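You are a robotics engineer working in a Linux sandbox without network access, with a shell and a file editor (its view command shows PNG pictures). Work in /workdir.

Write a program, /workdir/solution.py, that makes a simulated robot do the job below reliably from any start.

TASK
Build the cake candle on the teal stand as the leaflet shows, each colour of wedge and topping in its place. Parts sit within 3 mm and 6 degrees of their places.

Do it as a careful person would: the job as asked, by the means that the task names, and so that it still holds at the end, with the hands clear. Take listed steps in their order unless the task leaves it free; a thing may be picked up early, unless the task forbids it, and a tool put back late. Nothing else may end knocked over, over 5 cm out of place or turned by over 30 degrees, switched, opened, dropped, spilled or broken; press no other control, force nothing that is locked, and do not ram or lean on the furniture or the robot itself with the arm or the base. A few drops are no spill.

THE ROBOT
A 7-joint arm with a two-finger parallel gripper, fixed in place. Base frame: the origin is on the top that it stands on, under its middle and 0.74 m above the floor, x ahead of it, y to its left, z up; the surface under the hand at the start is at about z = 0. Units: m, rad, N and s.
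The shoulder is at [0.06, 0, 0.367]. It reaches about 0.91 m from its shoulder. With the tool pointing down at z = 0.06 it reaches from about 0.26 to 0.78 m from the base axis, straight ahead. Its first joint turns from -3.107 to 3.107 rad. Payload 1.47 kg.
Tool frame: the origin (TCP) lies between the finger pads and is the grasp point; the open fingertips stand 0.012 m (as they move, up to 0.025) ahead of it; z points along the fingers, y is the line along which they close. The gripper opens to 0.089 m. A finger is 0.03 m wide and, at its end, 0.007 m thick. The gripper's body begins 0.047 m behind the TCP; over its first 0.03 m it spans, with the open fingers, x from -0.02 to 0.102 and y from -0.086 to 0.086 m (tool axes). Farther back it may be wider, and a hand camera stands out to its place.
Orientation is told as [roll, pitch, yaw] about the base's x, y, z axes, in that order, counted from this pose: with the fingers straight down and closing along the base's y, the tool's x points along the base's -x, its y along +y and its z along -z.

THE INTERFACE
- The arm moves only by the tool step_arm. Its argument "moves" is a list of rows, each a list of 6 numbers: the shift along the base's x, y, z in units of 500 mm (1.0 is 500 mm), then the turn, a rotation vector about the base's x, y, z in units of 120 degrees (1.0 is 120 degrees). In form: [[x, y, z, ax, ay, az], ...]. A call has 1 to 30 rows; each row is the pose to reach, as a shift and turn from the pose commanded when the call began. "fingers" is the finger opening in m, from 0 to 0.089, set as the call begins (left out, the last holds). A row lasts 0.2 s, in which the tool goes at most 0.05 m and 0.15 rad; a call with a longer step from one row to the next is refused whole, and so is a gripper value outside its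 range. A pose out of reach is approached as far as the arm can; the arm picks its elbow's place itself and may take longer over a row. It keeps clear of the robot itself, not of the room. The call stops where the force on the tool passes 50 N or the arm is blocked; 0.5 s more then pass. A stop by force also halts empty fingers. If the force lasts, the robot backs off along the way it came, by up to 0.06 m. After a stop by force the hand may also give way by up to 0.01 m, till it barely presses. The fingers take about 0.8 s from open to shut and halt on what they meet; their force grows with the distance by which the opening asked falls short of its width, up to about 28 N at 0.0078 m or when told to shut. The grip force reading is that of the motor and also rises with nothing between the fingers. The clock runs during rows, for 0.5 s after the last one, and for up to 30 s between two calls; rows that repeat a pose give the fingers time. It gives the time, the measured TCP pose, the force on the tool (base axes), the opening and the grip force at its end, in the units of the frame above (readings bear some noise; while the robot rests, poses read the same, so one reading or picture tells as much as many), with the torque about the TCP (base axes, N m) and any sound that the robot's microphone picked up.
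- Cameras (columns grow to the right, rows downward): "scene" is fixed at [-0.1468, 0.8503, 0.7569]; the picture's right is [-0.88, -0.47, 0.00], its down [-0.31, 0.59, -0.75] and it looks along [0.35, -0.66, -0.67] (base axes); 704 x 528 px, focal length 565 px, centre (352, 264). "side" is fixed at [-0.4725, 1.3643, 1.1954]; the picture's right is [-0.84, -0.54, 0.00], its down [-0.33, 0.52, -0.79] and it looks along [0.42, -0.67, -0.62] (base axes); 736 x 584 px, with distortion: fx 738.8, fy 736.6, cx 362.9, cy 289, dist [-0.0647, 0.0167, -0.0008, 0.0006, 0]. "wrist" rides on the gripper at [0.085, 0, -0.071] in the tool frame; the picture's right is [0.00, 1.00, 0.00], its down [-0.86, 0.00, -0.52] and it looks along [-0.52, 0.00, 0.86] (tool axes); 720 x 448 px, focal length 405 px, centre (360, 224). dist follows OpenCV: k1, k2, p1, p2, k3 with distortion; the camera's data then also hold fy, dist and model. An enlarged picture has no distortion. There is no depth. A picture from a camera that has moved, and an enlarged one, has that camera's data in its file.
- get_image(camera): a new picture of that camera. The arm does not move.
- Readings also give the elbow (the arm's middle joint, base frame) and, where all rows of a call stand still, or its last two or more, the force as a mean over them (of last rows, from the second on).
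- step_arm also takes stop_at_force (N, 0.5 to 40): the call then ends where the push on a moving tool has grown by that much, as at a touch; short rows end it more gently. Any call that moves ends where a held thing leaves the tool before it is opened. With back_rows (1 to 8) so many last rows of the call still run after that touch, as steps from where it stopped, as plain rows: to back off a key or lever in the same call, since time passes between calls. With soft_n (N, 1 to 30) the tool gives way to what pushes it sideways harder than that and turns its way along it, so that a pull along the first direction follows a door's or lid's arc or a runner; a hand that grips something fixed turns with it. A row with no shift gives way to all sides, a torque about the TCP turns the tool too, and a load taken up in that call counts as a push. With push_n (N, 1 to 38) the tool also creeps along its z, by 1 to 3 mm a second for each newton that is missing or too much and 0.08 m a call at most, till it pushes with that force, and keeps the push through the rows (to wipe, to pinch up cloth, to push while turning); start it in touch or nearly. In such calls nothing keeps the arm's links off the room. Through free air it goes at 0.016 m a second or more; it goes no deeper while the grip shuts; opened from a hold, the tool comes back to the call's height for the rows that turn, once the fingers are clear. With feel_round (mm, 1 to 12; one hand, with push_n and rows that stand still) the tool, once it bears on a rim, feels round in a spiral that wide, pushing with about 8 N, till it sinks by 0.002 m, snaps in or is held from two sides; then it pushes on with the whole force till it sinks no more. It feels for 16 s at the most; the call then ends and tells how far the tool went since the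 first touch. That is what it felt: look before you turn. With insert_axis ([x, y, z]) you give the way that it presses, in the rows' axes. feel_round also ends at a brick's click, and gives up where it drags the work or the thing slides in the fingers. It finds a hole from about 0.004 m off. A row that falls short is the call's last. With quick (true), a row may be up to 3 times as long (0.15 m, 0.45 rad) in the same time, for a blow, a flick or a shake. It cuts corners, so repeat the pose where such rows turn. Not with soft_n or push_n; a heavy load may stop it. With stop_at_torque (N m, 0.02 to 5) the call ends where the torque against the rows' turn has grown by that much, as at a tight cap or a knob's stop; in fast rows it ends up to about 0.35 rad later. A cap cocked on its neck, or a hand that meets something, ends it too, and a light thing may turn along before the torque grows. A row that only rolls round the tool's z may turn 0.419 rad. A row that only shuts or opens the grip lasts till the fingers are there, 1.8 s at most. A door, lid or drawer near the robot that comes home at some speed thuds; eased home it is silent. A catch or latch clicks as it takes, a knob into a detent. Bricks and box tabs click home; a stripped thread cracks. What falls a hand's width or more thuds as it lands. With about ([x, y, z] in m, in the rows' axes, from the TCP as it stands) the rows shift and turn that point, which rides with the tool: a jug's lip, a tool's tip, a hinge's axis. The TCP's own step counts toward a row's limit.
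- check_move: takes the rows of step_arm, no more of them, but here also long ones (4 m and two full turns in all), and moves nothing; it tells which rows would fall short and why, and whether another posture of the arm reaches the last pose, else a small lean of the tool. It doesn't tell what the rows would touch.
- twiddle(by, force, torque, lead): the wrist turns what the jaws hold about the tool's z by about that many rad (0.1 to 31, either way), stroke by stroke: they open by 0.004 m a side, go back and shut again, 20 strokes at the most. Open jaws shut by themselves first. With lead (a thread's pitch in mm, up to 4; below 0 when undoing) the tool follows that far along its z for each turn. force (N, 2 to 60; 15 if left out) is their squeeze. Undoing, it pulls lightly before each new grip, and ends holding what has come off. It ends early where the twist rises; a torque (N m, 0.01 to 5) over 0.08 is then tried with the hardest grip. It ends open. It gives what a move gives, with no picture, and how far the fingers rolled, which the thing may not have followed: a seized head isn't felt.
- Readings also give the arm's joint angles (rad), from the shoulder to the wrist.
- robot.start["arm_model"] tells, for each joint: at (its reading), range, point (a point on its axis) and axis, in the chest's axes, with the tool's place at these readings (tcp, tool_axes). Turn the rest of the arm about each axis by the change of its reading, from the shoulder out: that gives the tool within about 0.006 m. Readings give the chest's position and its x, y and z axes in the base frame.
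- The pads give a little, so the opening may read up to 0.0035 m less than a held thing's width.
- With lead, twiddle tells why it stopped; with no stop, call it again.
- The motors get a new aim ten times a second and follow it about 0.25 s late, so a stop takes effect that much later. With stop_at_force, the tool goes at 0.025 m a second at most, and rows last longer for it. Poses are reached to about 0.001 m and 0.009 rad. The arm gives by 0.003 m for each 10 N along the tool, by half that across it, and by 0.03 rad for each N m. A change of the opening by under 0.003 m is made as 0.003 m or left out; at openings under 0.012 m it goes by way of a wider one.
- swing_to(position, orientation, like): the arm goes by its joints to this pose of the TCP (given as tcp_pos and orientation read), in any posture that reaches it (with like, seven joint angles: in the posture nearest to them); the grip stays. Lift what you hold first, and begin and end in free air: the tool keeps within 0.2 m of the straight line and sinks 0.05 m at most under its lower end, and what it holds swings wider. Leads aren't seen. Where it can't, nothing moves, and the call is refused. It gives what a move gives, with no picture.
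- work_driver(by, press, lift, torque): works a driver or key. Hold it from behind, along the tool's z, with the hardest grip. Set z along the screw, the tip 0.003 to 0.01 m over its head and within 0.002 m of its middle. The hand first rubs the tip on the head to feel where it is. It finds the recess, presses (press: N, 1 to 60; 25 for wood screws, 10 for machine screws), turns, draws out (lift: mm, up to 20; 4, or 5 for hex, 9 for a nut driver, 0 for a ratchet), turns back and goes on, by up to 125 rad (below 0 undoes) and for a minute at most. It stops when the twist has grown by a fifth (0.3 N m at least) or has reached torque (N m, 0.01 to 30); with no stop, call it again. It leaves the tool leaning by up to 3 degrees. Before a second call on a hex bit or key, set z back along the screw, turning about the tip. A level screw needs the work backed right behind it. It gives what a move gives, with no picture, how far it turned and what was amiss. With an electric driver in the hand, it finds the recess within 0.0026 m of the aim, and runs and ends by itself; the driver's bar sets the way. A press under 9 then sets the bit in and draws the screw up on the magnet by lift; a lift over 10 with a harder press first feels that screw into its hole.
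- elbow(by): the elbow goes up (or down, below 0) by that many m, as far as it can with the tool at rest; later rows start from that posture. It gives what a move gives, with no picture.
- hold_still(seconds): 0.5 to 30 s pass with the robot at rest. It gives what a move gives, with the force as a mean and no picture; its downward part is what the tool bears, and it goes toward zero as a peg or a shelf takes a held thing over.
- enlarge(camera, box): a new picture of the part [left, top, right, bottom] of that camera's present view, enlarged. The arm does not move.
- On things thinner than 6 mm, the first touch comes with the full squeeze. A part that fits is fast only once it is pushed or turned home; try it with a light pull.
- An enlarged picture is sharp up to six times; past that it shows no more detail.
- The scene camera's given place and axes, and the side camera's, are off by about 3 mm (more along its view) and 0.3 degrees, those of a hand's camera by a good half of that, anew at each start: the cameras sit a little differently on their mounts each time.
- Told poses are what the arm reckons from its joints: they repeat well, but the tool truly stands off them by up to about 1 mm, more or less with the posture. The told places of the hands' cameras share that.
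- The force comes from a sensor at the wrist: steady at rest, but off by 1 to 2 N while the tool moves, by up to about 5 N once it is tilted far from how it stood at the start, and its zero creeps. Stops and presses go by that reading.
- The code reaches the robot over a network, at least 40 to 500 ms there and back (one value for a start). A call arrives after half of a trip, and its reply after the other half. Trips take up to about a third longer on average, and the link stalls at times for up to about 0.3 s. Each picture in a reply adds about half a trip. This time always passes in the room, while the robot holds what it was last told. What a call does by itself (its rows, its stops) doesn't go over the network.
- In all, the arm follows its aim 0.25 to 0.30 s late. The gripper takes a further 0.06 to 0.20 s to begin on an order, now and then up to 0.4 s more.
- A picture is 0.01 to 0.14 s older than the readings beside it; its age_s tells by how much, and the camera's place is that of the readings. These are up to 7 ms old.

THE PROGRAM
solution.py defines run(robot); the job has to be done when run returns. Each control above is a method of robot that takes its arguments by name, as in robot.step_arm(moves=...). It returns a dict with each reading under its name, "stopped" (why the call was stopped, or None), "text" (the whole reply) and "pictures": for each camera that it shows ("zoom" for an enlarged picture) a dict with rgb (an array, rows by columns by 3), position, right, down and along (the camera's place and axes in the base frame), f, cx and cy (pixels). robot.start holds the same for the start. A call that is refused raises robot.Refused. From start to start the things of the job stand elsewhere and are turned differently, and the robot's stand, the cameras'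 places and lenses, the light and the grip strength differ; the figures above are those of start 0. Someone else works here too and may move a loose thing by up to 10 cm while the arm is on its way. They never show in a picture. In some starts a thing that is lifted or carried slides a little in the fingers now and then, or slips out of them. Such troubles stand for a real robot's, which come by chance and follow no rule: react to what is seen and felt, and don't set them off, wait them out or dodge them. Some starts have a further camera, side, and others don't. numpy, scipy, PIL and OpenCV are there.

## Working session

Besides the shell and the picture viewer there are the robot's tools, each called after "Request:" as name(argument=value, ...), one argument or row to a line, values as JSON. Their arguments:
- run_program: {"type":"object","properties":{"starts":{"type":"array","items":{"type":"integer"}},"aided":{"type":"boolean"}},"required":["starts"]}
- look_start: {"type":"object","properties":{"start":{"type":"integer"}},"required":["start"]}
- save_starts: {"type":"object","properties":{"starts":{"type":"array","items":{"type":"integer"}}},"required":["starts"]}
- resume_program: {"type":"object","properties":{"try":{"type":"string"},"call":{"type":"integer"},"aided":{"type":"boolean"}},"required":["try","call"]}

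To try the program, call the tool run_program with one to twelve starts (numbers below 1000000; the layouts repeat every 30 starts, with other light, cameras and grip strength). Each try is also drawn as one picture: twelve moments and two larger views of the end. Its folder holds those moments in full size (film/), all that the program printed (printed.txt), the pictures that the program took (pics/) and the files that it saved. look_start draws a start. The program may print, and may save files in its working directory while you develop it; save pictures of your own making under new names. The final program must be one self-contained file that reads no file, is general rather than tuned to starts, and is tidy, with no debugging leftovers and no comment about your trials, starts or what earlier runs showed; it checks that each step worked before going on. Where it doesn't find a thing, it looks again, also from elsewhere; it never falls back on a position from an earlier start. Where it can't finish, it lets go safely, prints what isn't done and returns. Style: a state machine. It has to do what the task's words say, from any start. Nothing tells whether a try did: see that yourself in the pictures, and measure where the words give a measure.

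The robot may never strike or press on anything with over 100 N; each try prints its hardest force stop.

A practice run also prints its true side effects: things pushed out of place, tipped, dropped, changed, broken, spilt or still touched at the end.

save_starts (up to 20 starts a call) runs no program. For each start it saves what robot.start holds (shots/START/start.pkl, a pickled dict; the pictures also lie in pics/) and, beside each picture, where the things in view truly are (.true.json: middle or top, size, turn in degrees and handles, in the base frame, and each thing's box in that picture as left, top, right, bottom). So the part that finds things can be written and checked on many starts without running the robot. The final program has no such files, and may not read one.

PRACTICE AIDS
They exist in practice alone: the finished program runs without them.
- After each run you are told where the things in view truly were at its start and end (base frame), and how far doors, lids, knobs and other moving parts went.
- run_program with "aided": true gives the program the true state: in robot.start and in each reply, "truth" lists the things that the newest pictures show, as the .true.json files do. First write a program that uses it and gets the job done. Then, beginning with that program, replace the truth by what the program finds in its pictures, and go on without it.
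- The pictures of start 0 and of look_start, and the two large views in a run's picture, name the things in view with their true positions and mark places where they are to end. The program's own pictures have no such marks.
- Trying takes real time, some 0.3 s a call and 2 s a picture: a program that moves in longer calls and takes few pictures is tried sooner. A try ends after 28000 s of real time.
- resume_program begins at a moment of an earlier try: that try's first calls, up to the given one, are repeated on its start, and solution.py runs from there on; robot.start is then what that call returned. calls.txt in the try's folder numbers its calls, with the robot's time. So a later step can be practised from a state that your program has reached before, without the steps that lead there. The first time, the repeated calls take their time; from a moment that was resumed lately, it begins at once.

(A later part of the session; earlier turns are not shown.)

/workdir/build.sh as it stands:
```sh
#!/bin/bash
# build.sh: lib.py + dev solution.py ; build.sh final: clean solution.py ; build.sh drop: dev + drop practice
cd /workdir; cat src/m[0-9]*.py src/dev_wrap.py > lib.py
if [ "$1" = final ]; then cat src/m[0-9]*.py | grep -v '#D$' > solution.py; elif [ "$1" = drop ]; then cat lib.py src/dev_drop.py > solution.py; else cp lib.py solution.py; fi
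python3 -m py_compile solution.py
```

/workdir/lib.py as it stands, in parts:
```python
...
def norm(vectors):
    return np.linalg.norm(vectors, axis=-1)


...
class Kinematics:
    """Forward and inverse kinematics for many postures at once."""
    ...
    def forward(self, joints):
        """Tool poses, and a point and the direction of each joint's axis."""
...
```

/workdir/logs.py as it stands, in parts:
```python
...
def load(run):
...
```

```bash
cd /workdir; cat src/m7_job.py; cat src/dev_wrap.py src/dev_drop.py
```

```text
# ---------------------------------------------------------------- the state machine

class State(enum.Enum):
    SURVEY = enum.auto()     # find the stand, the leaflet and the parts
    ALIGN = enum.auto()      # measure the rack, and where the stand is and how it is turned
    CHOOSE = enum.auto()     # pick the next part and plan its transfer
    INSPECT = enum.auto()    # look at it from another side to tell how it lies
    SEARCH = enum.auto()     # look for a part that is missing
    APPROACH = enum.auto()   # go over the part and look at it again
    GRIP = enum.auto()       # take it and lift it
    CARRY = enum.auto()      # bring it over its goal, measure both
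    DIVERT = enum.auto()     # find another goal for a part that can't be set down at its own
    SET_DOWN = enum.auto()   # lower it till it touches
    RELEASE = enum.auto()    # let go and rise
    CHECK = enum.auto()      # see where it has ended
    REVIEW = enum.auto()     # look over the finished cake
    RETIRE = enum.auto()     # take the hand away and report
    DONE = enum.auto()


MOST_CHOICES = 300
MOST_TRIES = 12
MOST_LOOKS = 4
MOST_SEARCHES = 36
VIEWS_PER_SWEEP = 7
MOST_ALIGNMENTS = 8
LOOKING_HEIGHT = 0.38
TOUCH = 4.0
EASY_TRANSFER = 11.0
# How far above its goal a part may touch and still go home when it is let go, and the
# shifts that are tried in turn where it touches higher.
SEATING = {"wedge": 1.8 * MM, "candle": 2.5 * MM, "topping": 5.5 * MM, "flower": 4.5 * MM}
RETRIES = [np.zeros(3)] + [(1.3 + 0.2 * k) * MM * heading(2.4 * k) for k in range(6)]


class Job:
    """Each state is the method of its name, which returns the next state."""

    def __init__(self, robot):
        self.robot = robot
        self.arm = Arm(robot)
        self.scene = Scene()
        self.mount = np.eye(4)
        self.shunned = []       # tool poses that the arm failed to reach
        self.bumps = np.zeros((0, 3))       # where the hand has met something unseen
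        self.first_reach = np.vstack([place(self.arm.tool, places.reshape(-1, 3))
                                      for places, _ in hand_balls([FULLY_OPEN])])
        self.choices = self.searches = self.sweeps = self.alignments = 0
        self.slot = None        # the slot that the present transfer fills, if it fills one
        self.part = None
        self.transfer = None
        self.held = None        # the part's frame in the tool's, while it is held
        self.origin = None      # the goal that puts it back where it was taken
        self.landings = self.diversions = 0
        self.aligned = self.reviewed = False

    def run(self):
        state = State.SURVEY
        while state is not State.DONE:
            D("--", state.name)  #D
            state = getattr(self, state.name.lower())()

    # -- moving and looking

    def obstacles(self, *without):
        scene = self.scene
        return Obstacles(self.arm.kinematics, scene.things(*without),
                         np.vstack([scene.clutter.foreign(scene.things()), self.bumps]),
                         scene.bounds(self.first_reach), 0 if scene.leaflet else 0.28,
                         self.shunned)

    def travel(self, goal):
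        """Go round the obstacles to a tool pose; tells whether the tool got there."""
        joints, good = self.arm.kinematics.solve(goal[None])
        carrying = self.held is not None
        load = place(self.held, self.part.kind.cloud[::6]) if carrying else None
        route = good[0] and self.obstacles(self.part if carrying else None).route(
            self.arm.joints, joints[0], self.arm.opening, load)
        if not route:
            D("no route", good)  #D
            return False
        stops = [*self.arm.kinematics.forward(np.array(route))[0][:-1], goal]
        for stop, posture in zip(stops, route):
            before, joints = self.arm.aim, self.arm.joints
            if not self.arm.swing(stop, posture):
                if self.arm.bumped:
                    ahead = shifted(self.arm.tool, 0.02 * unit((stop - before)[:3, 3]))
                    self.bumps = np.vstack([self.bumps, place(ahead, BODY_BALLS[0][0] * MM),
                                            ahead[:3, 3]])
                    self.arm.swing(before, joints)
                return False
        return True

    def look(self):
        picture = self.robot.get_image(camera="wrist")["pictures"]["wrist"]
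        return View(picture, self.mount, self.arm.tool, self.arm.opening)

    def look_from(self, tools, costs):
        """A view from the cheapest of the tool poses that the arm can get to, or None."""
        obstacles = self.obstacles()
        joints, good = self.arm.kinematics.solve(tools)
        room = np.minimum(obstacles.hand_room(tools, self.arm.opening), obstacles.arm_room(joints))
        usable = np.flatnonzero(good & (room > 12 * MM) & np.isfinite(costs))
        for k in usable[np.argsort((costs + effort(joints, self.arm.joints))[usable])][:8]:
            if self.travel(tools[k]):
                return self.look()
        return None

    def look_over(self, centre, directions, distance):
        """A view of as much as may be of the table that has been seen least round a centre."""
        scene = self.scene
        wanted = np.exp(-(norm(scene.cells - centre) / 0.55) ** 4) * 0.3 ** scene.sightings
        if scene.leaflet:
            ahead = place(np.linalg.inv(scene.leaflet.frame), scene.cells)[:, 1]
            wanted *= ahead < WALL_BEHIND_LEAFLET
        wanted *= ~screened(centre + 5 * EZ, scene.fixtures(), scene.cells) + 0.0
        targets = np.unique(np.round(scene.cells[np.argsort(-wanted)[:300]] / 0.12), axis=0) * 0.12
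        tools = camera_tools(targets, directions, distance, 8)
        tools = tools[norm((tools[:, :3, 3] - centre)[:, :2]) < 0.55]
        gains = coverage(tools, scene.cells, scene.fixtures()) @ wanted
        return self.look_from(tools, 6 - 6 * gains / max(gains.max(), 1e-9))

    def look_at(self, thing, distance, lean, avoid=()):
        """A view of a thing from about so far aslant, and not from the given places."""
        directions = [EZ] + [direction for slant in (15, 30, 42, 54)
                             for direction in leaning(slant * DEG, circle(12))]
        tools = camera_tools([thing.middle], directions, distance)
        rays = unit((tools @ CAMERA)[:, :3, 3] - thing.middle)
        costs = ((np.arccos(np.minimum(rays[:, 2], 1)) - lean) / (20 * DEG)) ** 2
        if not thing.upright:
            costs += 4 * (rays @ thing.frame[:3, 2]) ** 2
        for eye in avoid:
            costs += 3 * np.maximum(rays @ unit(eye - thing.middle), 0) ** 3
        shown = coverage(tools, place(thing.frame, thing.kind.corners[::3]),
                         self.scene.things(thing, *self.scene.seated()))
        return self.look_from(tools, costs + 6 * (1 - shown.mean(1)))

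    def holding(self):
        return not self.arm.emptied and abs(self.arm.opening - self.transfer.width) < 4.5 * MM

    def hover(self):
        """The tool's pose over the part that it is to take."""
        return shifted(self.part.frame @ self.transfer.grasp, self.transfer.way)

    def landing(self):
        """The tool's pose that puts the held part at its goal."""
        return self.transfer.goal.frame @ np.linalg.inv(self.held)

    def room(self, tool, way, opening):
        """How much room there is for the hand to come down a way to a pose and go back."""
        return self.obstacles(self.part).visit(
            tool[None], way[None], np.array([[self.transfer.width], [opening]]))[0][0]

    def plan(self, slot):
        """Plan the part's next transfer: to the slot if that is easy, else to where it stands
        straighter or has more room."""
        scene, part = self.scene, self.part
        planner = functools.partial(plan_transfer, self.obstacles(part), part,
                                    present=self.arm.joints)
        direct = staged = None
        if not part.kind.tumbled(part.frame):
            direct = planner(scene.slot_goals(slot))
        if not direct or direct.cost > EASY_TRANSFER:
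            staged = planner(scene.righting_goals(part))
        if not direct and not staged and part is not slot.part:
            staged = planner(scene.table_goals(part, part.kind.settled(part.frame[:3, :3])),
                             rough=True)
        self.slot, self.transfer = (None, staged) if staged else (slot, direct)
        D("plan", part, scene.slots.index(slot), direct, staged)  #D

    def lose_part(self):
        """The part has left the fingers."""
        print("The", self.part.kind.name, "slipped out of the fingers.")
        D("SLIP", self.part)  #D
        self.part.frame = shifted(self.arm.tool, -self.arm.tool[2, 3] * EZ) @ self.held
        self.part.fallen, self.held = True, None
        self.scene.forget(self.part)
        return State.SEARCH

    # -- the states

    def survey(self):
        scene, arm = self.scene, self.arm
        arm.slide(shifted(arm.aim, max(LOOKING_HEIGHT - arm.aim[2, 3], 0) * EZ))
        start, views, gauges = arm.aim[:3, 3] * (1, 1, 0), [self.look()], []
        scene.map_table(views[0])
        while len(views) < (7 if scene.leaflet else 16):
            view = self.look_over(scene.stand.middle if scene.stand else start,
                                  [EZ] + leaning(20 * DEG, circle(6)), 0.52)
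            if not view:
                break
            views.append(view)
            if not gauges:
                for opening in (0.048, 0.02):
                    arm.fingers(opening)
                    gauges.append(self.look())
                arm.fingers(FULLY_OPEN)
            self.mount = calibrate(views + gauges)
            scene.find_fixtures(views)
            scene.map_table(view)
            D("survey", view.eye, scene.stand, scene.leaflet)  #D
        if not scene.leaflet:
            print("The stand and the leaflet were not found.")
            return State.RETIRE
        scene.discover(views)
        scene.carve(views)
        return State.ALIGN

    def align(self):
        scene = self.scene
        self.alignments += 1
        view = scene.rack and self.look_at(scene.rack, 0.36, 0)
        if view:
            scene.rack = find_rack([view], scene.things(scene.rack)) or scene.rack
            scene.observe(view)
            D("rack", scene.rack)  #D
        eyes = []
        for distance in (0.3, 0.42, 0.5) if self.alignments <= MOST_ALIGNMENTS else ():
            view = self.look_at(scene.stand, distance, 25 * DEG * bool(scene.seated()), eyes)
            if view and scene.refind_stand(view):
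                scene.observe(view)
                self.aligned = True
                return State.CHOOSE
            eyes += [view.eye] if view else []
        print("The stand could not be measured.")
        return State.RETIRE

    def choose(self):
        scene = self.scene
        self.choices += 1
        if not self.aligned:
            return State.ALIGN
        scene.settle()
        slots = [s for s in scene.slots if not s.done and (s.tries < MOST_TRIES or not s.part)]
        if not slots or self.choices > MOST_CHOICES:
            return State.RETIRE if self.reviewed else State.REVIEW
        step = min(slot.step for slot in slots)
        pairs = [(slot, part) for slot in slots if slot.step == step
                 for part in ([slot.part] if slot.part else scene.loose(slot.kind))]
        if not pairs:
            return State.SEARCH
        slot, part = min(pairs, key=lambda pair: (
            pair[1].tries // 3 - 2 * scene.on_cake(pair[1]), pair[1].upright))
        self.part = part
        if not part.sure and part.looks < MOST_LOOKS:
            return State.INSPECT
        self.plan(slot)
        (slot if slot.part else part).tries += 1 if self.transfer else 3
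        doubtful = not self.transfer and part.looks >= MOST_LOOKS and not part.close_views()
        if doubtful or part.tries > MOST_TRIES:
            scene.forget(part)
            return State.SEARCH
        return State.APPROACH if self.transfer else State.INSPECT

    def inspect(self):
        part = self.part
        part.looks += 1
        self.arm.fingers(FULLY_OPEN)
        view = self.look_at(part, 0.18, (35 if part.upright else 50) * DEG,
                            [view.eye for view in part.close_views() or part.views[:1]])
        if view:
            self.scene.relocate(part, view)
            self.scene.observe(view)
        return State.CHOOSE

    def search(self):
        scene = self.scene
        self.searches += 1
        if self.searches > MOST_SEARCHES:
            return State.RETIRE
        self.arm.fingers(FULLY_OPEN)
        lost = next((part for part in scene.missing if part.looks < 3 and not scene.is_decoy(part)),
                    None)
        if lost:
            view = self.look_at(lost, 0.3, 20 * DEG * lost.looks, [v.eye for v in lost.views])
            lost.looks += 1
            lost.views += [view] if view else []
        else:
            if self.sweeps % VIEWS_PER_SWEEP == 0:
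                scene.sightings[:] = 0
            if self.sweeps == 2 * VIEWS_PER_SWEEP:
                scene.mistakes.clear()
            slant = (20, 40)[self.sweeps // VIEWS_PER_SWEEP % 2] * DEG
            self.sweeps += 1
            view = self.look_over(scene.stand.middle, [EZ] + leaning(slant, circle(6)), 0.4)
        if view:
            scene.observe(view)
        return State.CHOOSE

    def approach(self):
        scene, part, transfer = self.scene, self.part, self.transfer
        self.arm.fingers(transfer.opening)
        if not self.travel(self.hover()):
            self.shunned.append(part.frame @ transfer.grasp)
            return State.CHOOSE
        view = self.look()
        scene.relocate(part, view)
        scene.observe(view)
        if part not in scene.parts or not part.sure and part.looks < MOST_LOOKS:
            return State.CHOOSE
        near = (norm((self.hover() - self.arm.aim)[:3, 3]) < 10 * MM
                and angle_between(self.hover(), self.arm.aim) < 12 * DEG)
        room = self.room(part.frame @ transfer.grasp, transfer.way, transfer.opening)
        D("near", near, "room", room / MM)  #D
        return State.GRIP if near and room > -0.2 * MM else State.CHOOSE

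    def grip(self):
        arm, part, transfer = self.arm, self.part, self.transfer
        tool = part.frame @ transfer.grasp
        arm.slide(self.hover())
        part.views, part.looks = [], 0
        short = arm.lower(tool, transfer.way, TOUCH + 1)
        if short > 2 * MM:
            D("TOUCHED", short / MM)  #D
            self.shunned.append(tool)
            arm.slide(shifted(arm.aim, transfer.way))
            return State.CHOOSE
        arm.fingers(0)
        D("grip", arm.opening / MM, transfer.width / MM, (arm.tool - tool)[:3, 3] / MM)  #D
        if transfer.goal.base is self.scene.robot and arm.opening > 0.65 * transfer.width:
            transfer.width = min(arm.opening, transfer.width)
        if not self.holding():
            arm.fingers(max(transfer.opening, arm.opening + RELEASE_GAP))
            arm.slide(shifted(arm.aim, transfer.way))
            return State.CHOOSE
        self.scene.unseat(part)
        self.held = np.linalg.inv(arm.tool) @ part.frame
        self.held[1, 3] = np.linalg.inv(transfer.grasp)[1, 3]
        self.origin = Goal(self.scene.robot, part.frame, transfer.goal.hover, 12)
        self.landings = self.diversions = self.searches = self.sweeps = 0
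        self.reviewed = part.fallen = False
        arm.slide(shifted(arm.aim, transfer.way))
        return State.CARRY

    def carry(self):
        scene, part, goal = self.scene, self.part, self.transfer.goal
        arrived = self.holding() and self.travel(shifted(self.landing(), goal.hover * EZ))
        if not self.holding():
            return self.lose_part()
        if not arrived:
            self.shunned.append(self.landing())
            return State.DIVERT
        view = self.look()
        part.frame = view.tool @ self.held
        before = np.linalg.inv(view.tool) @ part.frame  #D
        quality = fit_held(part, view)
        D("held", round(quality, 2), part, (np.linalg.inv(view.tool) @ part.frame - before)[:3, 3] / MM, angle_between(view.tool @ before, part.frame) / DEG)  #D
        if quality > 0.3:
            self.held = np.linalg.inv(view.tool) @ part.frame
        scene.observe(view, part)
        if not scene.fit_base(goal.base, view):
            self.slot, self.aligned = None, False
            return State.DIVERT
        room = self.room(self.landing(), goal.hover * EZ, self.transfer.width + RELEASE_GAP)
        D("room", room / MM)  #D
        return State.SET_DOWN if room > -1.5 * MM or self.diversions > 2 else State.DIVERT

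    def divert(self):
        scene, part, transfer = self.scene, self.part, self.transfer
        self.diversions += 1
        self.landings = 0
        part.frame = self.arm.tool @ self.held
        goals = scene.table_goals(part, part.kind.settled(part.frame[:3, :3]), 6) + [self.origin]
        if self.slot and self.diversions < 2:
            goals += scene.slot_goals(self.slot)
        goal = self.diversions < 6 and best_goal(
            self.obstacles(part), np.linalg.inv(self.held), transfer.width, goals)
        D("divert", goal and goal.frame[:3, 3])  #D
        if not goal or goal.base is scene.robot:
            self.slot = None
        if goal:
            transfer.goal = goal
            return State.CARRY
        print("There is no way to a place for the", part.kind.name, "- it is put straight down.")
        transfer.goal = Goal(scene.robot, shifted(part.frame, -part.level * EZ), transfer.goal.hover)
        self.arm.lower(self.landing(), EZ, TOUCH, 2 * MM)
        return State.RELEASE

    def set_down(self):
        arm, goal = self.arm, self.transfer.goal
        landing = shifted(self.landing(), RETRIES[self.landings])
        above = shifted(landing, goal.hover * EZ)
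        arm.slide(above)
        short = np.inf
        if self.holding():
            short = arm.lower(landing, EZ, TOUCH, 0 if goal.drop else 1.5 * MM)
        D("short", short / MM, (arm.tool - landing)[:3, 3] / MM)  #D
        if not self.holding():
            return self.lose_part()
        self.landings += 1
        leeway = 15 * MM if goal.base is self.scene.robot else SEATING[self.part.kind.family]
        if short + goal.drop < leeway + (self.landings > 3) * 1.5 * MM:
            return State.RELEASE
        arm.slide(above, 0.05)
        if self.landings < (len(RETRIES) if goal.base is not self.scene.robot else 2):
            return State.CARRY
        self.shunned.append(landing)
        self.diversions += 1
        return State.DIVERT

    def release(self):
        arm, part, goal = self.arm, self.part, self.transfer.goal
        part.frame = goal.base.frame @ goal.seat
        self.held = None
        if self.slot:
            self.slot.fills += 1
        arm.fingers(self.transfer.width + RELEASE_GAP)
        arm.slide(shifted(arm.aim, goal.hover * EZ), 0.06)
        return State.CHECK

    def check(self):
        scene, part = self.scene, self.part
        if self.slot:
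            view = self.look_at(part, 0.21, (30 if part.kind.waist else 15) * DEG,
                                [scene.stand.middle + 0.11 * EZ])
        else:
            view = self.look()
        if not view:
            return State.CHOOSE
        if self.slot:
            self.aligned = scene.review(view)
        scene.relocate(part, view)
        scene.settle()
        scene.observe(view)
        return State.CHOOSE

    def review(self):
        eyes = []
        for _ in range(2):
            view = self.look_at(self.scene.stand, 0.26, 25 * DEG, eyes)
            if view:
                self.aligned &= self.scene.review(view)
                eyes.append(view.eye)
        self.reviewed = True
        return State.CHOOSE

    def retire(self):
        if self.scene.stand:
            self.look_at(self.scene.stand, 0.35, 0)
        for slot in self.scene.slots:
            if not slot.done:
                print(f"Not done: a {slot.kind.name} of step {slot.step} is not in its place.")
        if all(slot.done for slot in self.scene.slots):
            print("The cake is built.")
        return State.DONE


def run(robot):
    Job(robot).run()


# ================= dev only
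import pickle as _pk, time as _time, traceback as _tb
_TRUE={'pink wax cake wedge':'pink wedge','brown wax cake wedge':'brown wedge','yellow wax cake wedge':'yellow wedge','wax strawberry':'strawberry','wax blueberry':'blueberry','wax cream swirl':'cream swirl','cream centre candle':'candle','purple wax flower':'flower','topping rack':'rack','leaflet':'leaflet'}
_T={'truth':[],'out':None,'n':0,'pic':0,'t0':_time.process_time()}
def _name(t): return 'stand' if 'stand' in t['name'] else _TRUE.get(t['name'])
def _fmt(x):
    if isinstance(x,Thing):
        c=place(x.frame,(x.kind.corners.min(0)+x.kind.corners.max(0))/2)
        s='<%s %s t%.0f y%.0f'%(x.kind.name,np.round(c*1000).astype(int).tolist(),tilt_of(x.frame)/DEG,(yaw_of(x.frame) if x.upright else bearing(x.frame[:3,2]))/DEG)
        T=[t for t in _T['truth'] if _name(t)==x.kind.name]
        if T:
            t=min(T,key=lambda t:norm(t['centre']-c)); s+=' ERR %s t%.0f'%(np.round((c-t['centre'])*1000,1).tolist(),t['tilt'])
            if x.kind.turns or x.kind.family in('stand','leaflet'): s+=' dy%.1f'%(wrap(yaw_of(x.frame)-t['yaw']*DEG,2*np.pi/(x.kind.turns or 1))/DEG)
        return s+'>'
    if isinstance(x,Transfer):
        G=x.goal.frame@x.grasp
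        return '<cost%.1f w%.0f op%.0f way%.0f place%.0f goal %s t%.0f drop%.1f>'%(x.cost,x.width*1e3,x.opening*1e3,np.arccos(x.way[2]/norm(x.way))/DEG,180-tilt_of(G)/DEG,np.round(x.goal.frame[:3,3]*1e3).astype(int).tolist(),tilt_of(x.goal.frame)/DEG,x.goal.drop*1e3)
    if isinstance(x,np.ndarray): return str(np.round(x,2 if x.dtype!=bool else 0).tolist()) if x.dtype!=bool else str(x.tolist())
    if isinstance(x,(float,np.floating)): return '%.2f'%x
    return str(x)
def D(*a):
    if a[0]=='held' and 'log' in _T: _T['log'][_T['last']][2]['held']=(a[2].kind.name,a[2].frame.copy())
    if _T['out']: _T['out'].write('%4d p%-3d %5.0fs '%(_T['n'],_T['pic'],_time.process_time()-_T['t0'])+' '.join(map(_fmt,a))+'\n'); _T['out'].flush()
class _Rec:
    def __init__(s,r):
        s._r=r; s.Refused=r.Refused; s.start={k:v for k,v in r.start.items() if k!='truth'}; s.log=[('start',{},s._slim(r.start))]
    def _slim(s,r):
        r=dict(r)
        if r.get('pictures'): r['pictures']={k:{a:(cv2.imencode('.png',b)[1] if a=='rgb' else b) for a,b in p.items()} for k,p in r['pictures'].items()}
        return r
    def __getattr__(s,name):
        def call(**kw):
            _T['n']+=1
            try: r=getattr(s._r,name)(**kw)
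            except s.Refused as e: s.log.append((name,kw,str(e))); D('REFUSED',name,e); raise
            s.log.append((name,kw,s._slim(r)))
            if r.get('pictures'): _T['pic']+=1; _T['truth']=r.get('truth') or []; _T['last']=len(s.log)-1; _T['log']=s.log
            if r.get('stopped') and not(kw.get('stop_at_force')): D('STOPPED',name,r['stopped'])
            return {k:v for k,v in r.items() if k!='truth'}
        return call
_run=run
def run(robot):
    _T['out']=open('trace.txt','w'); rec=_Rec(robot)
    try: _run(rec)
    except Exception: D(_tb.format_exc()); print(_tb.format_exc()[-600:])
    finally:
        try:
            for cam in ('scene','wrist'): rec.get_image(camera=cam)
        except Exception: pass
        _pk.dump(rec.log,open('log.pkl','wb'))


# ================= dev only: let a part fall from the hand to practise the recovery
_Job=Job
class Job(_Job):
    def __init__(s,robot):
        super().__init__(robot)
        s.rng=np.random.default_rng(int(abs(s.arm.tool[:3,3].sum())*1e6)+DROP_SEED); s.lifts={}
        s.drops=DROP_PLAN(s.rng)
    def carry(s):
        fam=s.part.kind.family
        if s.landings==0 and s.diversions==0 and s.slot:
            s.lifts[fam]=s.lifts.get(fam,0)+1
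            if (fam,s.lifts[fam]) in s.drops and s.holding():
                a=s.arm.aim; b=shifted(s.landing(),s.transfer.goal.hover*EZ)
                for _ in range(40):
                    f=s.rng.uniform(0.15,DROP_FAR); t=s.rng.uniform(15,70)*DEG
                    g=pose(a[:3,3]*(1-f)+b[:3,3]*f+s.rng.uniform(0.0,0.04)*EZ,turn(t*heading(s.rng.uniform(0,6.3)))@a[:3,:3])
                    j,good=s.arm.kinematics.solve(g[None])
                    if good[0] and s.obstacles(s.part).posture_room(j,0.089,place(s.held,s.part.kind.cloud[::6]))[0]>12*MM and s.travel(g):
                        D('DROP',fam,f,t/DEG); s.arm.fingers(FULLY_OPEN); s.arm.slide(s.arm.aim,rests=4)
                        return s.lose_part()
                    if not s.holding(): return s.lose_part()
        return super().carry()
DROP_SEED=0; DROP_FAR=0.9
def DROP_PLAN(r): return {('wedge',int(r.integers(1,4))),('wedge',int(r.integers(5,8))),('candle',1),('topping',int(r.integers(1,7))),('flower',1)}
```

```bash
cd /workdir; ls runs | tail -20; grep -h REFUSED runs/01[3-7]_*/trace.txt | cut -c1-330 | head -20; grep -c REFUSED runs/01[3-7]_*/trace.txt | grep -v ':0'; cat logs.py; cat st.py
```

```text
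015_start134
015_start168
016_start168
016_start45
016_start47
016_start50
016_start51
016_start52
016_start53
016_start55
016_start56
016_start57
016_start58
016_start59
017_start102
017_start82
017_start83
017_start86
017_start88
017_start92
  17 p6      10s REFUSED swing_to it found no way there; nothing moved
 419 p81    135s REFUSED swing_to it found no way there; nothing moved
 220 p45     76s REFUSED swing_to it found no way there; nothing moved
 164 p36     61s REFUSED swing_to it found no way there; nothing moved
 200 p42     74s REFUSED swing_to it found no way there; nothing moved
 226 p46     79s REFUSED swing_to it found no way there; nothing moved
 287 p57    108s REFUSED swing_to it found no way there; nothing moved
 186 p38     71s REFUSED swing_to it found no way there; nothing moved
 228 p47     88s REFUSED swing_to it found no way there; nothing moved
 264 p54    112s REFUSED swing_to it found no way there; nothing moved
 353 p73    169s REFUSED swing_to it found no way there; nothing moved
 339 p66     99s REFUSED swing_to it found no way there; nothing moved
 448 p95    151s REFUSED swing_to it found no way there; nothing moved
 499 p102   157s REFUSED swing_to it found no way there; nothing moved
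1104 p232   420s REFUSED swing_to it found no way there; nothing moved
 170 p35     73s REFUSED swing_to it found no way there; nothing moved
 122 p30     72s REFUSED swing_to it found no way there; nothing moved
 336 p65    148s REFUSED swing_to it found no way there; nothing moved
 360 p69    153s REFUSED swing_to it found no way there; nothing moved
 496 p93    203s REFUSED swing_to it found no way there; nothing moved
runs/013_start100/trace.txt:1
runs/013_start106/trace.txt:1
runs/013_start114/trace.txt:1
runs/013_start91/trace.txt:1
runs/013_start95/trace.txt:2
runs/014_start109/trace.txt:1
runs/014_start96/trace.txt:1
runs/014_start97/trace.txt:1
runs/015_start124/trace.txt:1
runs/016_start168/trace.txt:1
runs/016_start51/trace.txt:1
runs/016_start57/trace.txt:3
runs/017_start102/trace.txt:1
runs/017_start82/trace.txt:5
runs/017_start86/trace.txt:2
runs/017_start88/trace.txt:1
runs/017_start92/trace.txt:3
from dev import *
from lib import _name,_TRUE
from scipy.spatial.transform import Rotation
def load(run):
    log=pickle.load(open(f'runs/{run}/log.pkl','rb')); out=[]; last=log[0][2]
    for n,(name,kw,r) in enumerate(log[1:],1):
        if isinstance(r,str): continue
        if 'tcp_pos' in r: last=r
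        for k,p in (r.get('pictures') or {}).items():
            tool=pose(last['tcp_pos'],Rotation.from_euler('xyz',last['orientation']).as_matrix()@TOOL_DOWN)
            out.append(dict(n=n,cam=k,raw=p,tool=tool,opening=last['opening'],truth=r.get('truth') or [],grip=last['grasp_force']))
    return out
def pic(d): return {**d['raw'],'rgb':cv2.imdecode(d['raw']['rgb'],1)}
def view(d,mount=np.eye(4)): return View(pic(d),mount,d['tool'],d['opening'])
def mount_of(P): return calibrate([view(d) for d in P[:8]])
def tthings(d):
    out=[]
    for t in d['truth']:
        n=_name(t)
        if n is None: continue
        kind={'stand':STAND,'rack':RACK,'leaflet':LEAFLET}.get(n) or KINDS[n]
        f=flat_pose(*t['centre'],t['yaw']*DEG)@pose(-(kind.corners.min(0)+kind.corners.max(0))/2)
        if t['tilt']<3:
            lv=np.array([0,.03,.0611,.1]); k=np.argmin(abs(lv-f[2,3]))
            if abs(lv[k]-f[2,3])<.0015: f[2,3]=lv[k]
        th=Thing(kind,f); th.tilt=t['tilt']; out.append(th)
    return out
"""st.py RUN regex [a b]: compact trace grep"""
import sys,re,glob
r=glob.glob(f'runs/{sys.argv[1]}')[0]; a,b=(int(sys.argv[3]),int(sys.argv[4])) if len(sys.argv)>3 else (0,1e9); last=None
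for l in open(r+'/trace.txt'):
    m=re.match(r'\s*(\d+) (p\d+) +\d+s (.*)',l)
    if not m: print(l.rstrip()[:200]); continue
    s=m[3].replace(', ',',').replace('cream swirl','sw').replace('strawberry','str').replace('blueberry','blu').replace(' wedge','').replace(' drop0.0','').replace(' way0','')
    if a<=int(m[1])<=b and re.search(sys.argv[2],s) and s!=last: print(m[1],s[:190]); last=s
```

```bash
cd /workdir; ./build.sh; cat > tmp/r1.py <<'E'
import sys; sys.path.insert(0,'/workdir')
from logs import *
import glob
np.set_printoptions(precision=2,suppress=True,linewidth=200)
acc=[];
for r in sorted(glob.glob('runs/01[5-7]_*')):
    try: log=pickle.load(open(r+'/log.pkl','rb'))
    except Exception as e: continue
    K=Kinematics(log[0][2]); last=log[0][2]
    for n,(name,kw,rep) in enumerate(log[1:],1):
        if name=='swing_to':
            a=np.array(last['joint angles']); b=np.array(kw['like'])
            J=np.linspace(a,b,60); T=K.forward(J)[0][:,:3,3]
            d=T[-1]-T[0]; s=np.clip((T-T[0])@d/max(d@d,1e-9),0,1); dev=norm(T-T[0]-s[:,None]*d).max(); sink=min(T[0,2],T[-1,2])-T[:,2].min()
            if isinstance(rep,str): print(r[5:],n,'REF',a,b,'dev %.2f sink %.3f'%(dev,sink))
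            else:
                e=np.abs(np.array(rep['joint angles'])-b).max()
                acc.append((abs(b-a)[6],dev,sink,e,rep['clock']-last['clock'],np.abs(b-a).max()))
                if e>0.15: print(r[5:],n,'DIFF',a,b,np.array(rep['joint angles']),rep['stopped'])
        if not isinstance(rep,str) and 'joint angles' in rep: last=rep
acc=np.array(acc); print(len(acc)); print(np.percentile(acc,[50,90,99,100],axis=0))
E
python3 tmp/r1.py
```

```text
015_start122 12 DIFF [ 0.91 -0.14  0.01  2.21  0.87  1.07 -1.93] [ 1.39  0.04  0.    1.77  0.42  1.43 -1.83] [ 1.12  0.04  0.28  1.77  0.41  1.43 -1.83] None
015_start122 23 DIFF [ 0.63 -0.35 -0.04  2.7   0.41  0.44 -0.81] [ 1.1   0.01  0.    2.46  0.58  0.35 -1.  ] [ 0.95  0.01  0.16  2.46  0.58  0.34 -0.99] None
015_start124 148 DIFF [ 0.51 -0.06  0.02  2.76  0.    0.44  0.27] [ 0.19 -0.03  0.    2.43 -0.    0.74 -1.64] [ 0.39 -0.04 -0.2   2.44 -0.01  0.74 -1.64] None
015_start124 190 DIFF [ 0.23  0.08 -0.01  2.67 -0.42  0.83  2.06] [-0.57  0.02  0.    2.75  0.26  0.62  1.81] [-0.2   0.02 -0.37  2.75  0.28  0.62  1.8 ] None
015_start124 264 REF [-0.26  0.29 -0.01  2.39  0.01  0.45  0.28] [-0.49  0.57  0.05  2.05  1.03  1.49 -2.65] dev 0.06 sink 0.017
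015_start124 334 DIFF [-0.86  0.17 -0.04  2.19  0.01  0.78  1.37] [ 0.19  0.07 -0.    2.47 -0.    0.61 -1.64] [-0.01  0.07  0.2   2.47 -0.02  0.61 -1.62] None
015_start128 68 DIFF [-0.35 -0.17 -0.02  2.87 -0.29  0.58 -1.36] [-1.   -0.08  0.    2.89 -0.11  0.49 -0.21] [-0.85 -0.07 -0.16  2.89 -0.14  0.49 -0.18] None
015_start128 85 DIFF [-0.2  -0.18 -0.01  2.75  0.19  0.59  1.2 ] [-1.25  0.    0.    2.84  0.    0.3   2.48] [-1.03  0.   -0.22  2.84  0.    0.29  2.48] None
015_start128 167 DIFF [-0.8   0.04  0.19  2.82 -0.01  0.27 -2.17] [-0.61 -0.03  0.    2.87 -0.31  0.23 -2.46] [-0.78 -0.02  0.18  2.86 -0.3   0.23 -2.47] None
015_start131 160 DIFF [ 0.93  0.07  0.07  2.84 -1.19  0.68 -1.95] [ 0.45 -0.05 -0.    2.95  0.    0.25 -1.9 ] [ 0.61 -0.06 -0.17  2.95 -0.04  0.25 -1.87] None
015_start131 239 DIFF [ 0.61  0.08  0.02  2.77 -0.01  0.29  0.11] [0.4  0.09 0.   2.13 0.   0.93 1.45] [ 0.55  0.09 -0.15  2.13  0.02  0.92  1.44] None
015_start132 88 DIFF [ 0.48  0.18  0.03  2.47 -0.01  0.5  -1.31] [ 0.56  0.02 -0.    2.57 -0.13  0.48 -2.48] [ 0.41  0.01  0.15  2.57 -0.12  0.48 -2.49] None
015_start132 152 DIFF [0.07 0.36 0.03 2.24 0.2  1.08 0.22] [ 0.69  0.15 -0.03  2.37 -1.05  0.5  -1.3 ] [ 0.62  0.27 -0.01  2.24 -0.81  0.81 -0.96] the held thing left the tool; the commanded pose is now the measured one
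015_start132 160 DIFF [ 0.1   0.13 -0.06  2.63  1.31  0.51  1.07] [-0.01  0.2  -0.02  2.75  0.34 -0.14  0.53] [-0.03  0.21  0.03  2.74  0.49 -0.13  0.4 ] None
015_start132 187 DIFF [ 1.09 -0.12  0.08  2.58 -0.84  0.6  -1.59] [ 1.77  0.03 -0.    2.26 -0.48  0.78 -2.46] [ 1.38  0.04  0.39  2.26 -0.49  0.79 -2.44] None
015_start133 22 DIFF [ 1.27  0.46  0.01  1.31  0.14  0.98 -0.36] [ 0.68 -0.07 -0.01  1.84  0.22  1.19 -0.55] [ 0.85 -0.07 -0.18  1.84  0.2   1.19 -0.54] None
015_start133 232 DIFF [ 1.26  0.27  0.01  2.3  -0.03  0.57  0.52] [ 1.27 -0.06 -0.01  2.64  0.19  0.3  -2.07] [ 1.08 -0.07  0.18  2.63  0.22  0.3  -2.09] None
015_start133 267 DIFF [ 1.   -0.01  0.08  2.6   1.14  0.33 -0.48] [0.34 0.03 0.04 2.67 0.94 0.49 0.6 ] [ 0.63  0.03 -0.24  2.67  0.95  0.5   0.59] None
015_start133 274 DIFF [ 0.52  0.34 -0.03  2.43 -0.48  0.97  1.39] [ 0.03 -0.05  0.    2.94 -0.    0.25  1.35] [ 0.2  -0.05 -0.18  2.94 -0.04  0.25  1.38] None
015_start133 339 DIFF [ 0.91  0.24  0.02  2.32 -0.14  0.71 -0.56] [ 0.52  0.   -0.    2.88 -0.23  0.42 -0.34] [ 0.7   0.   -0.18  2.88 -0.23  0.41 -0.34] None
015_start134 190 DIFF [-0.08 -0.03  0.11  2.65 -1.11  0.76  1.42] [-0.78  0.    0.05  2.72 -0.32  0.74  1.79] [-0.45  0.   -0.28  2.72 -0.31  0.74  1.79] None
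015_start134 201 DIFF [-1.25 -0.1  -0.    2.94  0.32  0.62  0.28] [-0.48  0.01  0.    2.73  1.03  0.18  1.67] [-0.82  0.01  0.34  2.73  1.    0.18  1.69] None
015_start134 216 DIFF [-0.68  0.31 -0.07  2.1  -0.33  1.04  0.05] [-1.45  0.05 -0.    2.54 -0.21  0.29 -1.27] [-1.24  0.05 -0.2   2.54 -0.17  0.29 -1.29] None
015_start168 93 DIFF [-0.69  0.48 -0.02  2.1   0.02  0.56  1.92] [-0.29  0.24  0.    2.2   0.    0.71  0.49] [-0.69  0.48 -0.02  2.1   0.02  0.56  1.92] the held thing left the tool; the commanded pose is now the measured one
016_start168 353 REF [-0.71  0.65 -0.09  1.83 -0.05  0.82  2.64] [-1.02  0.26  0.03  2.56  1.5   1.26  0.33] dev 0.06 sink 0.005
016_start47 244 DIFF [ 1.16 -0.02  0.07  2.47 -0.15  0.67 -1.8 ] [ 1.62  0.01 -0.    2.8  -0.9   0.49 -1.55] [ 1.33  0.01  0.29  2.8  -0.91  0.49 -1.54] None
016_start47 247 DIFF [ 1.33  0.01  0.29  2.8  -0.9   0.49 -1.54] [ 1.39  0.01 -0.    2.87 -0.    0.26 -1.5 ] [ 1.18  0.01  0.21  2.88  0.01  0.26 -1.51] None
016_start47 274 DIFF [ 0.35 -0.09 -0.02  2.94  0.32  0.42  0.55] [ 1.02  0.16 -0.01  2.46 -0.34  0.55 -1.32] [ 0.59  0.08  0.1   2.62 -0.13  0.61 -0.28] the held thing left the tool; the commanded pose is now the measured one
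016_start47 301 DIFF [ 0.57  0.1   0.08  2.54 -0.02  0.51 -2.42] [ 1.52  0.   -0.    2.47 -0.    0.67  1.58] [ 1.11  0.01  0.41  2.46 -0.01  0.67  1.58] None
016_start47 352 DIFF [ 1.19  0.15 -0.01  2.47 -0.01  0.51  1.45] [ 1.57 -0.04  0.01  2.64 -1.09  0.71  1.26] [ 1.41 -0.04  0.17  2.64 -1.09  0.7   1.25] None
016_start47 358 DIFF [ 0.57  0.39 -0.03  2.34 -0.43  1.02  1.39] [ 0.11 -0.01  0.    2.9  -0.    0.26  1.43] [ 0.27 -0.02 -0.16  2.9  -0.01  0.26  1.43] None
016_start47 375 DIFF [ 0.49  0.35  0.05  2.11  0.73  1.04 -1.42] [0.   0.02 0.   2.42 0.84 0.69 1.59] [ 0.18  0.01 -0.17  2.42  0.85  0.69  1.59] None
016_start47 441 DIFF [0.99 0.   0.01 2.36 0.15 0.76 1.34] [ 1.3  -0.03  0.    2.6  -1.04  0.6   0.36] [ 1.09 -0.03  0.21  2.61 -1.03  0.59  0.35] None
016_start47 462 DIFF [ 0.97  0.07 -0.04  2.38  0.17  0.67  1.27] [ 1.48  0.03 -0.    2.6  -1.18  0.65  1.26] [ 1.26  0.03  0.22  2.6  -1.19  0.66  1.26] None
016_start50 218 DIFF [0.13 0.01 0.04 2.82 1.09 0.51 1.78] [0.47 0.   0.   2.88 0.   0.26 1.78] [ 0.29  0.    0.18  2.88 -0.    0.26  1.78] None
016_start50 225 DIFF [ 0.29  0.    0.18  2.88 -0.    0.26  1.79] [ 0.63  0.36  0.    2.16  0.    0.62 -2.  ] [ 0.28  0.08  0.23  2.72 -0.03  0.34  0.99] the held thing left the tool; the commanded pose is now the measured one
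016_start50 326 DIFF [ 0.39  0.31  0.05  2.23 -0.01  0.62 -1.13] [ 0.57 -0.04 -0.02  2.69  1.16  0.06  0.03] [ 0.39 -0.04  0.16  2.69  1.15  0.07  0.04] None
016_start50 414 DIFF [ 0.3   1.11  0.04  1.29 -0.07  0.15 -2.35] [ 0.22  0.97  0.12  1.61 -0.18 -0.21  1.23] [ 0.2   0.97  0.22  1.6   0.22 -0.21  0.81] None
016_start50 415 DIFF [ 0.2   0.97  0.22  1.6   0.22 -0.21  0.81] [ 0.23  1.1   0.09  1.53 -0.2  -0.27  1.25] [ 0.2   1.11  0.23  1.52  0.2  -0.27  0.8 ] None
016_start51 71 DIFF [-0.14  0.24 -0.01  2.31 -0.15  0.87  0.58] [ 0.18 -0.07  0.01  2.89 -0.36  0.63 -0.33] [ 0.   -0.07  0.19  2.89 -0.34  0.63 -0.34] None
016_start51 327 DIFF [-0.36 -0.15  0.05  2.78 -1.07  0.17  0.09] [-0.55  0.49  0.04  2.19 -0.67 -0.17 -0.63] [-0.56  0.49  0.04  2.15 -0.87 -0.16 -0.45] None
016_start51 339 REF [-0.68  0.59  0.03  1.91 -0.35  0.08 -0.02] [-0.69 -0.03 -0.02  2.8  -1.02 -0.27  0.61] dev 0.01 sink 0.000
016_start52 257 DIFF [ 1.11 -0.14 -0.02  2.71  0.31  0.33 -2.33] [ 0.76  0.28 -0.27  2.7   0.78 -0.19 -2.58] [ 0.81  0.27 -0.39  2.74  0.47 -0.19 -2.32] None
016_start53 3 DIFF [ 0.56 -0.    0.12  1.89  0.    1.25 -2.46] [ 0.83  0.04  0.    1.72  0.3   1.67 -2.34] [ 0.62  0.04  0.21  1.72  0.29  1.67 -2.33] None
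016_start53 54 DIFF [ 0.34 -0.01  0.04  2.65 -0.36  0.32 -0.98] [ 0.62  0.05 -0.    2.78 -0.    0.31 -0.05] [ 0.46  0.05  0.15  2.78 -0.03  0.31 -0.02] None
016_start53 206 DIFF [ 0.36  0.06  0.07  2.36 -0.16  0.74 -1.6 ] [ 0.69 -0.03  0.    2.88 -0.88  0.61 -1.69] [ 0.5  -0.03  0.2   2.88 -0.87  0.6  -1.69] None
016_start53 269 DIFF [ 0.12  0.05 -0.03  2.4   0.16  0.69  1.52] [-0.97 -0.02 -0.    2.92  1.64  0.49  1.9 ] [-0.43 -0.03 -0.54  2.92  1.64  0.48  1.89] None
016_start53 272 DIFF [-0.43 -0.03 -0.54  2.92  1.64  0.48  1.89] [-0.53 -0.01 -0.27  2.89  0.82  0.37  1.93] [-0.36 -0.01 -0.45  2.89  0.82  0.37  1.93] None
016_start53 273 DIFF [-0.36 -0.01 -0.45  2.89  0.82  0.37  1.93] [-0.64  0.01 -0.    2.86 -0.    0.27  1.97] [-0.26  0.02 -0.37  2.86  0.01  0.27  1.97] None
016_start53 336 DIFF [ 0.33  0.17 -0.04  2.48 -0.53  0.9   0.77] [-0.27 -0.03  0.    2.93 -0.27  0.58 -0.19] [-0.01 -0.03 -0.26  2.92 -0.29  0.58 -0.18] None
016_start53 345 DIFF [-0.03 -0.04 -0.25  2.93 -0.29  0.58 -0.19] [-0.27 -0.04  0.    2.94 -0.27  0.58 -0.19] [-0.03 -0.04 -0.25  2.93 -0.29  0.58 -0.19] None
016_start55 168 DIFF [ 1.64 -0.11  0.09  2.25 -0.14  1.02  2.58] [ 0.8   0.01  0.04  2.12 -0.24  1.04  1.71] [ 1.12  0.01 -0.29  2.12 -0.23  1.04  1.7 ] None
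016_start55 255 DIFF [ 0.85  0.07  0.06  2.48 -0.21  0.58 -0.29] [ 1.64  0.01 -0.    2.65 -1.05  0.62 -1.34] [ 1.18  0.01  0.46  2.65 -1.06  0.62 -1.33] None
016_start55 364 DIFF [ 0.63  0.15 -0.02  2.43  0.8   0.66  0.94] [ 0.16 -0.01 -0.    2.88  1.59  0.37  1.8 ] [ 0.38 -0.01 -0.22  2.88  1.59  0.37  1.8 ] None
016_start56 307 DIFF [ 0.85  0.24  0.02  2.3  -0.02  0.82 -0.39] [ 0.47 -0.05 -0.    2.92  0.06  0.62  0.04] [ 0.64 -0.05 -0.17  2.92  0.04  0.62  0.06] None
016_start57 3 DIFF [ 0.61  0.03  0.13  1.85 -0.01  1.26 -2.4 ] [ 0.83  0.04  0.    1.72  0.3   1.67 -2.34] [ 0.64  0.04  0.19  1.73  0.29  1.66 -2.33] None
016_start57 18 DIFF [ 0.13  0.18 -0.03  1.63  0.15  1.22 -0.69] [-0.49  0.    0.    1.8   0.24  1.52 -1.27] [-0.21  0.01 -0.28  1.8   0.24  1.52 -1.27] None
016_start57 448 REF [ 0.28  0.15  0.02  2.37 -0.03  0.64  2.4 ] [-0.33  0.67  0.07  2.15  1.24  1.39 -2.82] dev 0.07 sink 0.027
016_start57 499 REF [-0.36  0.67  0.1   2.15  1.23  1.37 -2.73] [ 0.3   0.19 -0.    2.38 -0.01  0.57  2.46] dev 0.08 sink 0.038
016_start57 777 DIFF [-1.31  0.04 -0.03  2.85  0.81  0.69  0.73] [-0.61  0.02 -0.    2.77 -0.28  0.7   0.48] [-0.87  0.02  0.25  2.77 -0.29  0.7   0.48] None
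016_start57 792 DIFF [-0.83 -0.09 -0.01  2.93 -0.05  0.48 -0.09] [-0.25 -0.   -0.01  2.73 -0.1   0.42 -1.37] [-0.45 -0.    0.19  2.73 -0.1   0.42 -1.38] None
016_start57 797 DIFF [ 0.19  0.08  0.13  2.54  0.66  0.32 -2.3 ] [ 0.32  0.08  0.01  2.56  1.53  0.27 -1.98] [ 0.15  0.08  0.18  2.56  1.53  0.26 -1.99] None
016_start57 1104 REF [ 0.26  0.22 -0.04  2.45  1.82  0.26 -2.19] [ 0.49  0.22 -0.02  2.7   0.93 -0.18 -1.08] dev 0.02 sink 0.002
016_start59 76 DIFF [-0.01  0.18  0.01  2.57 -1.12  0.86 -0.29] [ 0.39  0.06  0.    2.69 -2.09  0.53 -0.48] [ 0.2   0.07  0.2   2.69 -2.08  0.54 -0.5 ] None
016_start59 82 DIFF [ 0.19  0.06  0.2   2.69 -2.08  0.52 -0.5 ] [ 0.39  0.06  0.    2.69 -2.08  0.52 -0.49] [ 0.2   0.06  0.21  2.69 -2.08  0.54 -0.5 ] None
016_start59 88 DIFF [ 0.19  0.06  0.2   2.69 -2.09  0.53 -0.49] [ 0.39  0.06  0.    2.69 -2.09  0.52 -0.49] [ 0.19  0.07  0.2   2.69 -2.1   0.54 -0.48] None
016_start59 223 DIFF [ 0.47  0.14  0.01  2.48 -0.01  0.51  1.54] [ 1.04  0.06 -0.01  2.61 -1.18  0.88  1.84] [ 0.85  0.06  0.18  2.61 -1.18  0.89  1.83] None
017_start102 46 DIFF [-0.12  0.12  0.09  2.77 -0.01  0.08 -0.07] [-0.61 -0.04  0.    2.84 -0.08  0.69 -0.08] [-0.39 -0.04 -0.23  2.84 -0.1   0.69 -0.07] None
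017_start102 170 REF [ 1.08  1.1  -0.07  1.07 -0.72  1.29 -1.  ] [0.33 0.67 0.03 1.36 0.41 1.78 0.56] dev 0.06 sink 0.000
017_start102 245 DIFF [ 0.9   0.03  0.08  2.56 -1.14  0.68  1.23] [ 0.38 -0.01  0.04  2.73 -0.13  0.63  1.45] [ 0.58 -0.01 -0.17  2.73 -0.12  0.63  1.45] None
017_start102 286 DIFF [ 0.35 -0.02  0.01  2.49  0.14  0.61  2.39] [ 0.81 -0.04  0.    2.86 -0.44  0.73 -1.45] [ 0.59 -0.04  0.22  2.86 -0.43  0.73 -1.47] None
017_start82 18 DIFF [ 0.44 -0.25  0.01  2.1   0.13  1.04 -0.01] [ 1.21  0.05  0.    1.86  0.2   0.85 -0.47] [ 1.01  0.05  0.2   1.86  0.18  0.85 -0.46] None
017_start82 122 REF [ 1.7   0.81  0.05  1.57 -0.07  1.56 -0.02] [ 1.29  0.57  0.06  2.13  0.79  1.02 -2.66] dev 0.03 sink 0.000
017_start82 259 DIFF [ 1.58  0.29  0.07  2.84 -0.12 -0.55 -0.04] [ 1.59  0.04  0.01  2.87 -0.33 -0.34  0.14] [ 1.58  0.29  0.07  2.84 -0.12 -0.55 -0.04] the held thing left the tool; the commanded pose is now the measured one
017_start82 329 DIFF [ 0.47  0.17 -0.01  2.72  1.31  0.63  1.21] [ 0.76  0.1  -0.    2.79  1.94  0.42  0.45] [0.61 0.1  0.15 2.79 1.94 0.41 0.45] None
017_start82 336 REF [0.6  0.1  0.15 2.79 1.95 0.41 0.44] [ 0.52  0.33  0.07  2.45  1.14  0.32 -2.05] dev 0.01 sink 0.000
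017_start82 360 REF [ 0.63  0.3   0.02  2.37  0.01  0.46 -0.93] [ 1.72  0.64 -0.03  1.82 -0.67  1.81  2.7 ] dev 0.06 sink 0.011
017_start82 496 REF [0.72 0.42 0.04 2.19 0.1  0.5  1.88] [ 0.52  0.56  0.06  1.99  1.15  1.32 -2.54] dev 0.05 sink 0.011
017_start82 504 DIFF [-0.49  1.2   1.21  2.08  0.07  0.78 -1.85] [ 0.51  0.69  0.08  1.95  1.16  1.28 -2.62] [-0.12  0.91  0.81  2.18  0.64  0.87 -2.49] the force on the tool passed its limit at 50 N (the readings are from after the stop); the commanded pose is now the measured one
017_start82 760 REF [ 0.31  0.09  0.05  2.73  1.5   0.15 -1.94] [0.5  0.69 0.08 1.93 1.14 1.29 0.54] dev 0.05 sink 0.004
017_start82 830 DIFF [ 1.15  0.39 -0.03  1.64 -0.36  1.29  1.2 ] [ 1.42 -0.01 -0.03  2.15  0.01  0.94 -0.3 ] [ 1.26 -0.01  0.13  2.15  0.01  0.95 -0.3 ] None
017_start82 869 DIFF [ 0.73 -0.41  0.02  2.63 -0.27  1.15 -1.53] [ 1.77  0.03 -0.    2.26 -0.48  0.78 -2.46] [ 1.58  0.03  0.19  2.26 -0.48  0.79 -2.45] None
017_start83 18 DIFF [ 1.54 -0.52  0.09  2.37 -0.43  1.31  0.84] [ 0.78  0.07 -0.01  2.04 -0.93  0.65  1.41] [ 0.95  0.07 -0.18  2.04 -0.92  0.64  1.41] None
017_start83 20 DIFF [ 0.95  0.07 -0.18  2.04 -0.92  0.64  1.41] [ 0.15 -0.01 -0.13  2.03 -0.41  0.95  0.45] [ 0.5  -0.01 -0.47  2.03 -0.41  0.95  0.46] None
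017_start83 152 DIFF [-0.14  0.13  0.01  2.66  0.    0.35 -0.2 ] [-0.01 -0.04  0.    2.9  -0.    0.28 -2.46] [-0.18 -0.05  0.18  2.9   0.03  0.28 -2.48] None
017_start83 262 DIFF [ 0.59  0.17 -0.08  2.73 -0.84  0.73  1.2 ] [ 0.14 -0.07  0.    2.68 -0.    0.52  0.08] [ 0.33 -0.07 -0.19  2.68 -0.03  0.53  0.1 ] None
017_start83 828 DIFF [ 0.09 -0.15 -0.01  2.76  1.1   0.29 -0.35] [-0.6  -0.07  0.    2.91  1.73  0.18  1.68] [-0.4  -0.07 -0.19  2.91  1.73  0.17  1.68] None
017_start83 832 DIFF [-0.43 -0.03 -0.19  2.89  0.87  0.21  1.69] [-0.64  0.01 -0.    2.86 -0.    0.27  1.71] [-0.45  0.02 -0.19  2.86  0.01  0.27  1.71] None
017_start83 849 DIFF [ 0.1   0.22 -0.01  2.15  0.15  0.8   0.97] [ 0.76  0.02 -0.    2.83 -0.82  0.7  -0.76] [ 0.61  0.01  0.15  2.83 -0.83  0.7  -0.75] None
017_start83 1042 DIFF [ 0.77  0.15  0.07  2.   -0.07  0.8  -0.76] [ 0.19 -0.03  0.03  2.32  0.21  0.87 -1.54] [ 0.39 -0.03 -0.16  2.33  0.2   0.87 -1.52] None
017_start86 191 REF [ 1.51  0.62  0.01  2.4  -0.01 -0.67 -0.01] [ 1.39  0.29 -0.04  2.22 -1.5   0.54  2.16] dev 0.04 sink 0.008
017_start86 246 REF [1.16 1.09 0.03 1.02 0.31 1.21 1.  ] [ 1.22  1.3   0.08  0.93  0.65  1.92 -2.54] dev 0.02 sink 0.021
017_start88 259 REF [ 1.26  0.81  0.02  1.39 -0.31  1.68 -0.34] [ 1.14  1.02  0.09  1.49  0.89  1.5  -2.56] dev 0.04 sink 0.002
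017_start92 12 DIFF [ 0.9  -0.14  0.02  2.21  0.87  1.08 -1.93] [ 1.39  0.04  0.    1.77  0.42  1.43 -1.83] [ 1.11  0.04  0.29  1.77  0.41  1.42 -1.82] None
017_start92 56 REF [ 1.44  1.23  0.04  0.76 -0.06  1.5  -0.08] [ 1.25  1.26  0.09  1.12  0.77  1.92 -2.56] dev 0.04 sink 0.028
017_start92 116 REF [1.34 1.23 0.01 0.81 0.1  0.85 2.69] [ 1.56  0.92 -0.02  1.36 -0.14  0.76  0.71] dev 0.01 sink 0.000
017_start92 208 DIFF [0.94 0.38 0.03 2.07 0.4  0.64 0.17] [ 1.32 -0.02 -0.    2.87  0.    0.29  0.04] [ 1.16 -0.02  0.16  2.87  0.02  0.29  0.03] None
017_start92 1165 DIFF [ 0.74  0.14  0.03  2.58  0.23  0.28 -0.33] [ 0.3   0.03 -0.01  2.77 -0.8   0.45 -1.17] [ 0.52  0.03 -0.23  2.77 -0.8   0.44 -1.16] None
017_start92 1278 REF [ 0.66  0.13  0.02  2.32 -0.43  0.42  0.9 ] [ 0.13  0.93  0.09  1.78  0.99  1.46 -2.73] dev 0.06 sink 0.015
3515
[[ 0.45  0.01  0.    0.02  2.2   0.84]
 [ 1.79  0.04  0.    0.07  4.1   1.79]
 [ 3.78  0.08  0.02  0.21  6.7   3.78]
 [ 5.12  0.13  0.05  3.   25.3   5.12]]
```

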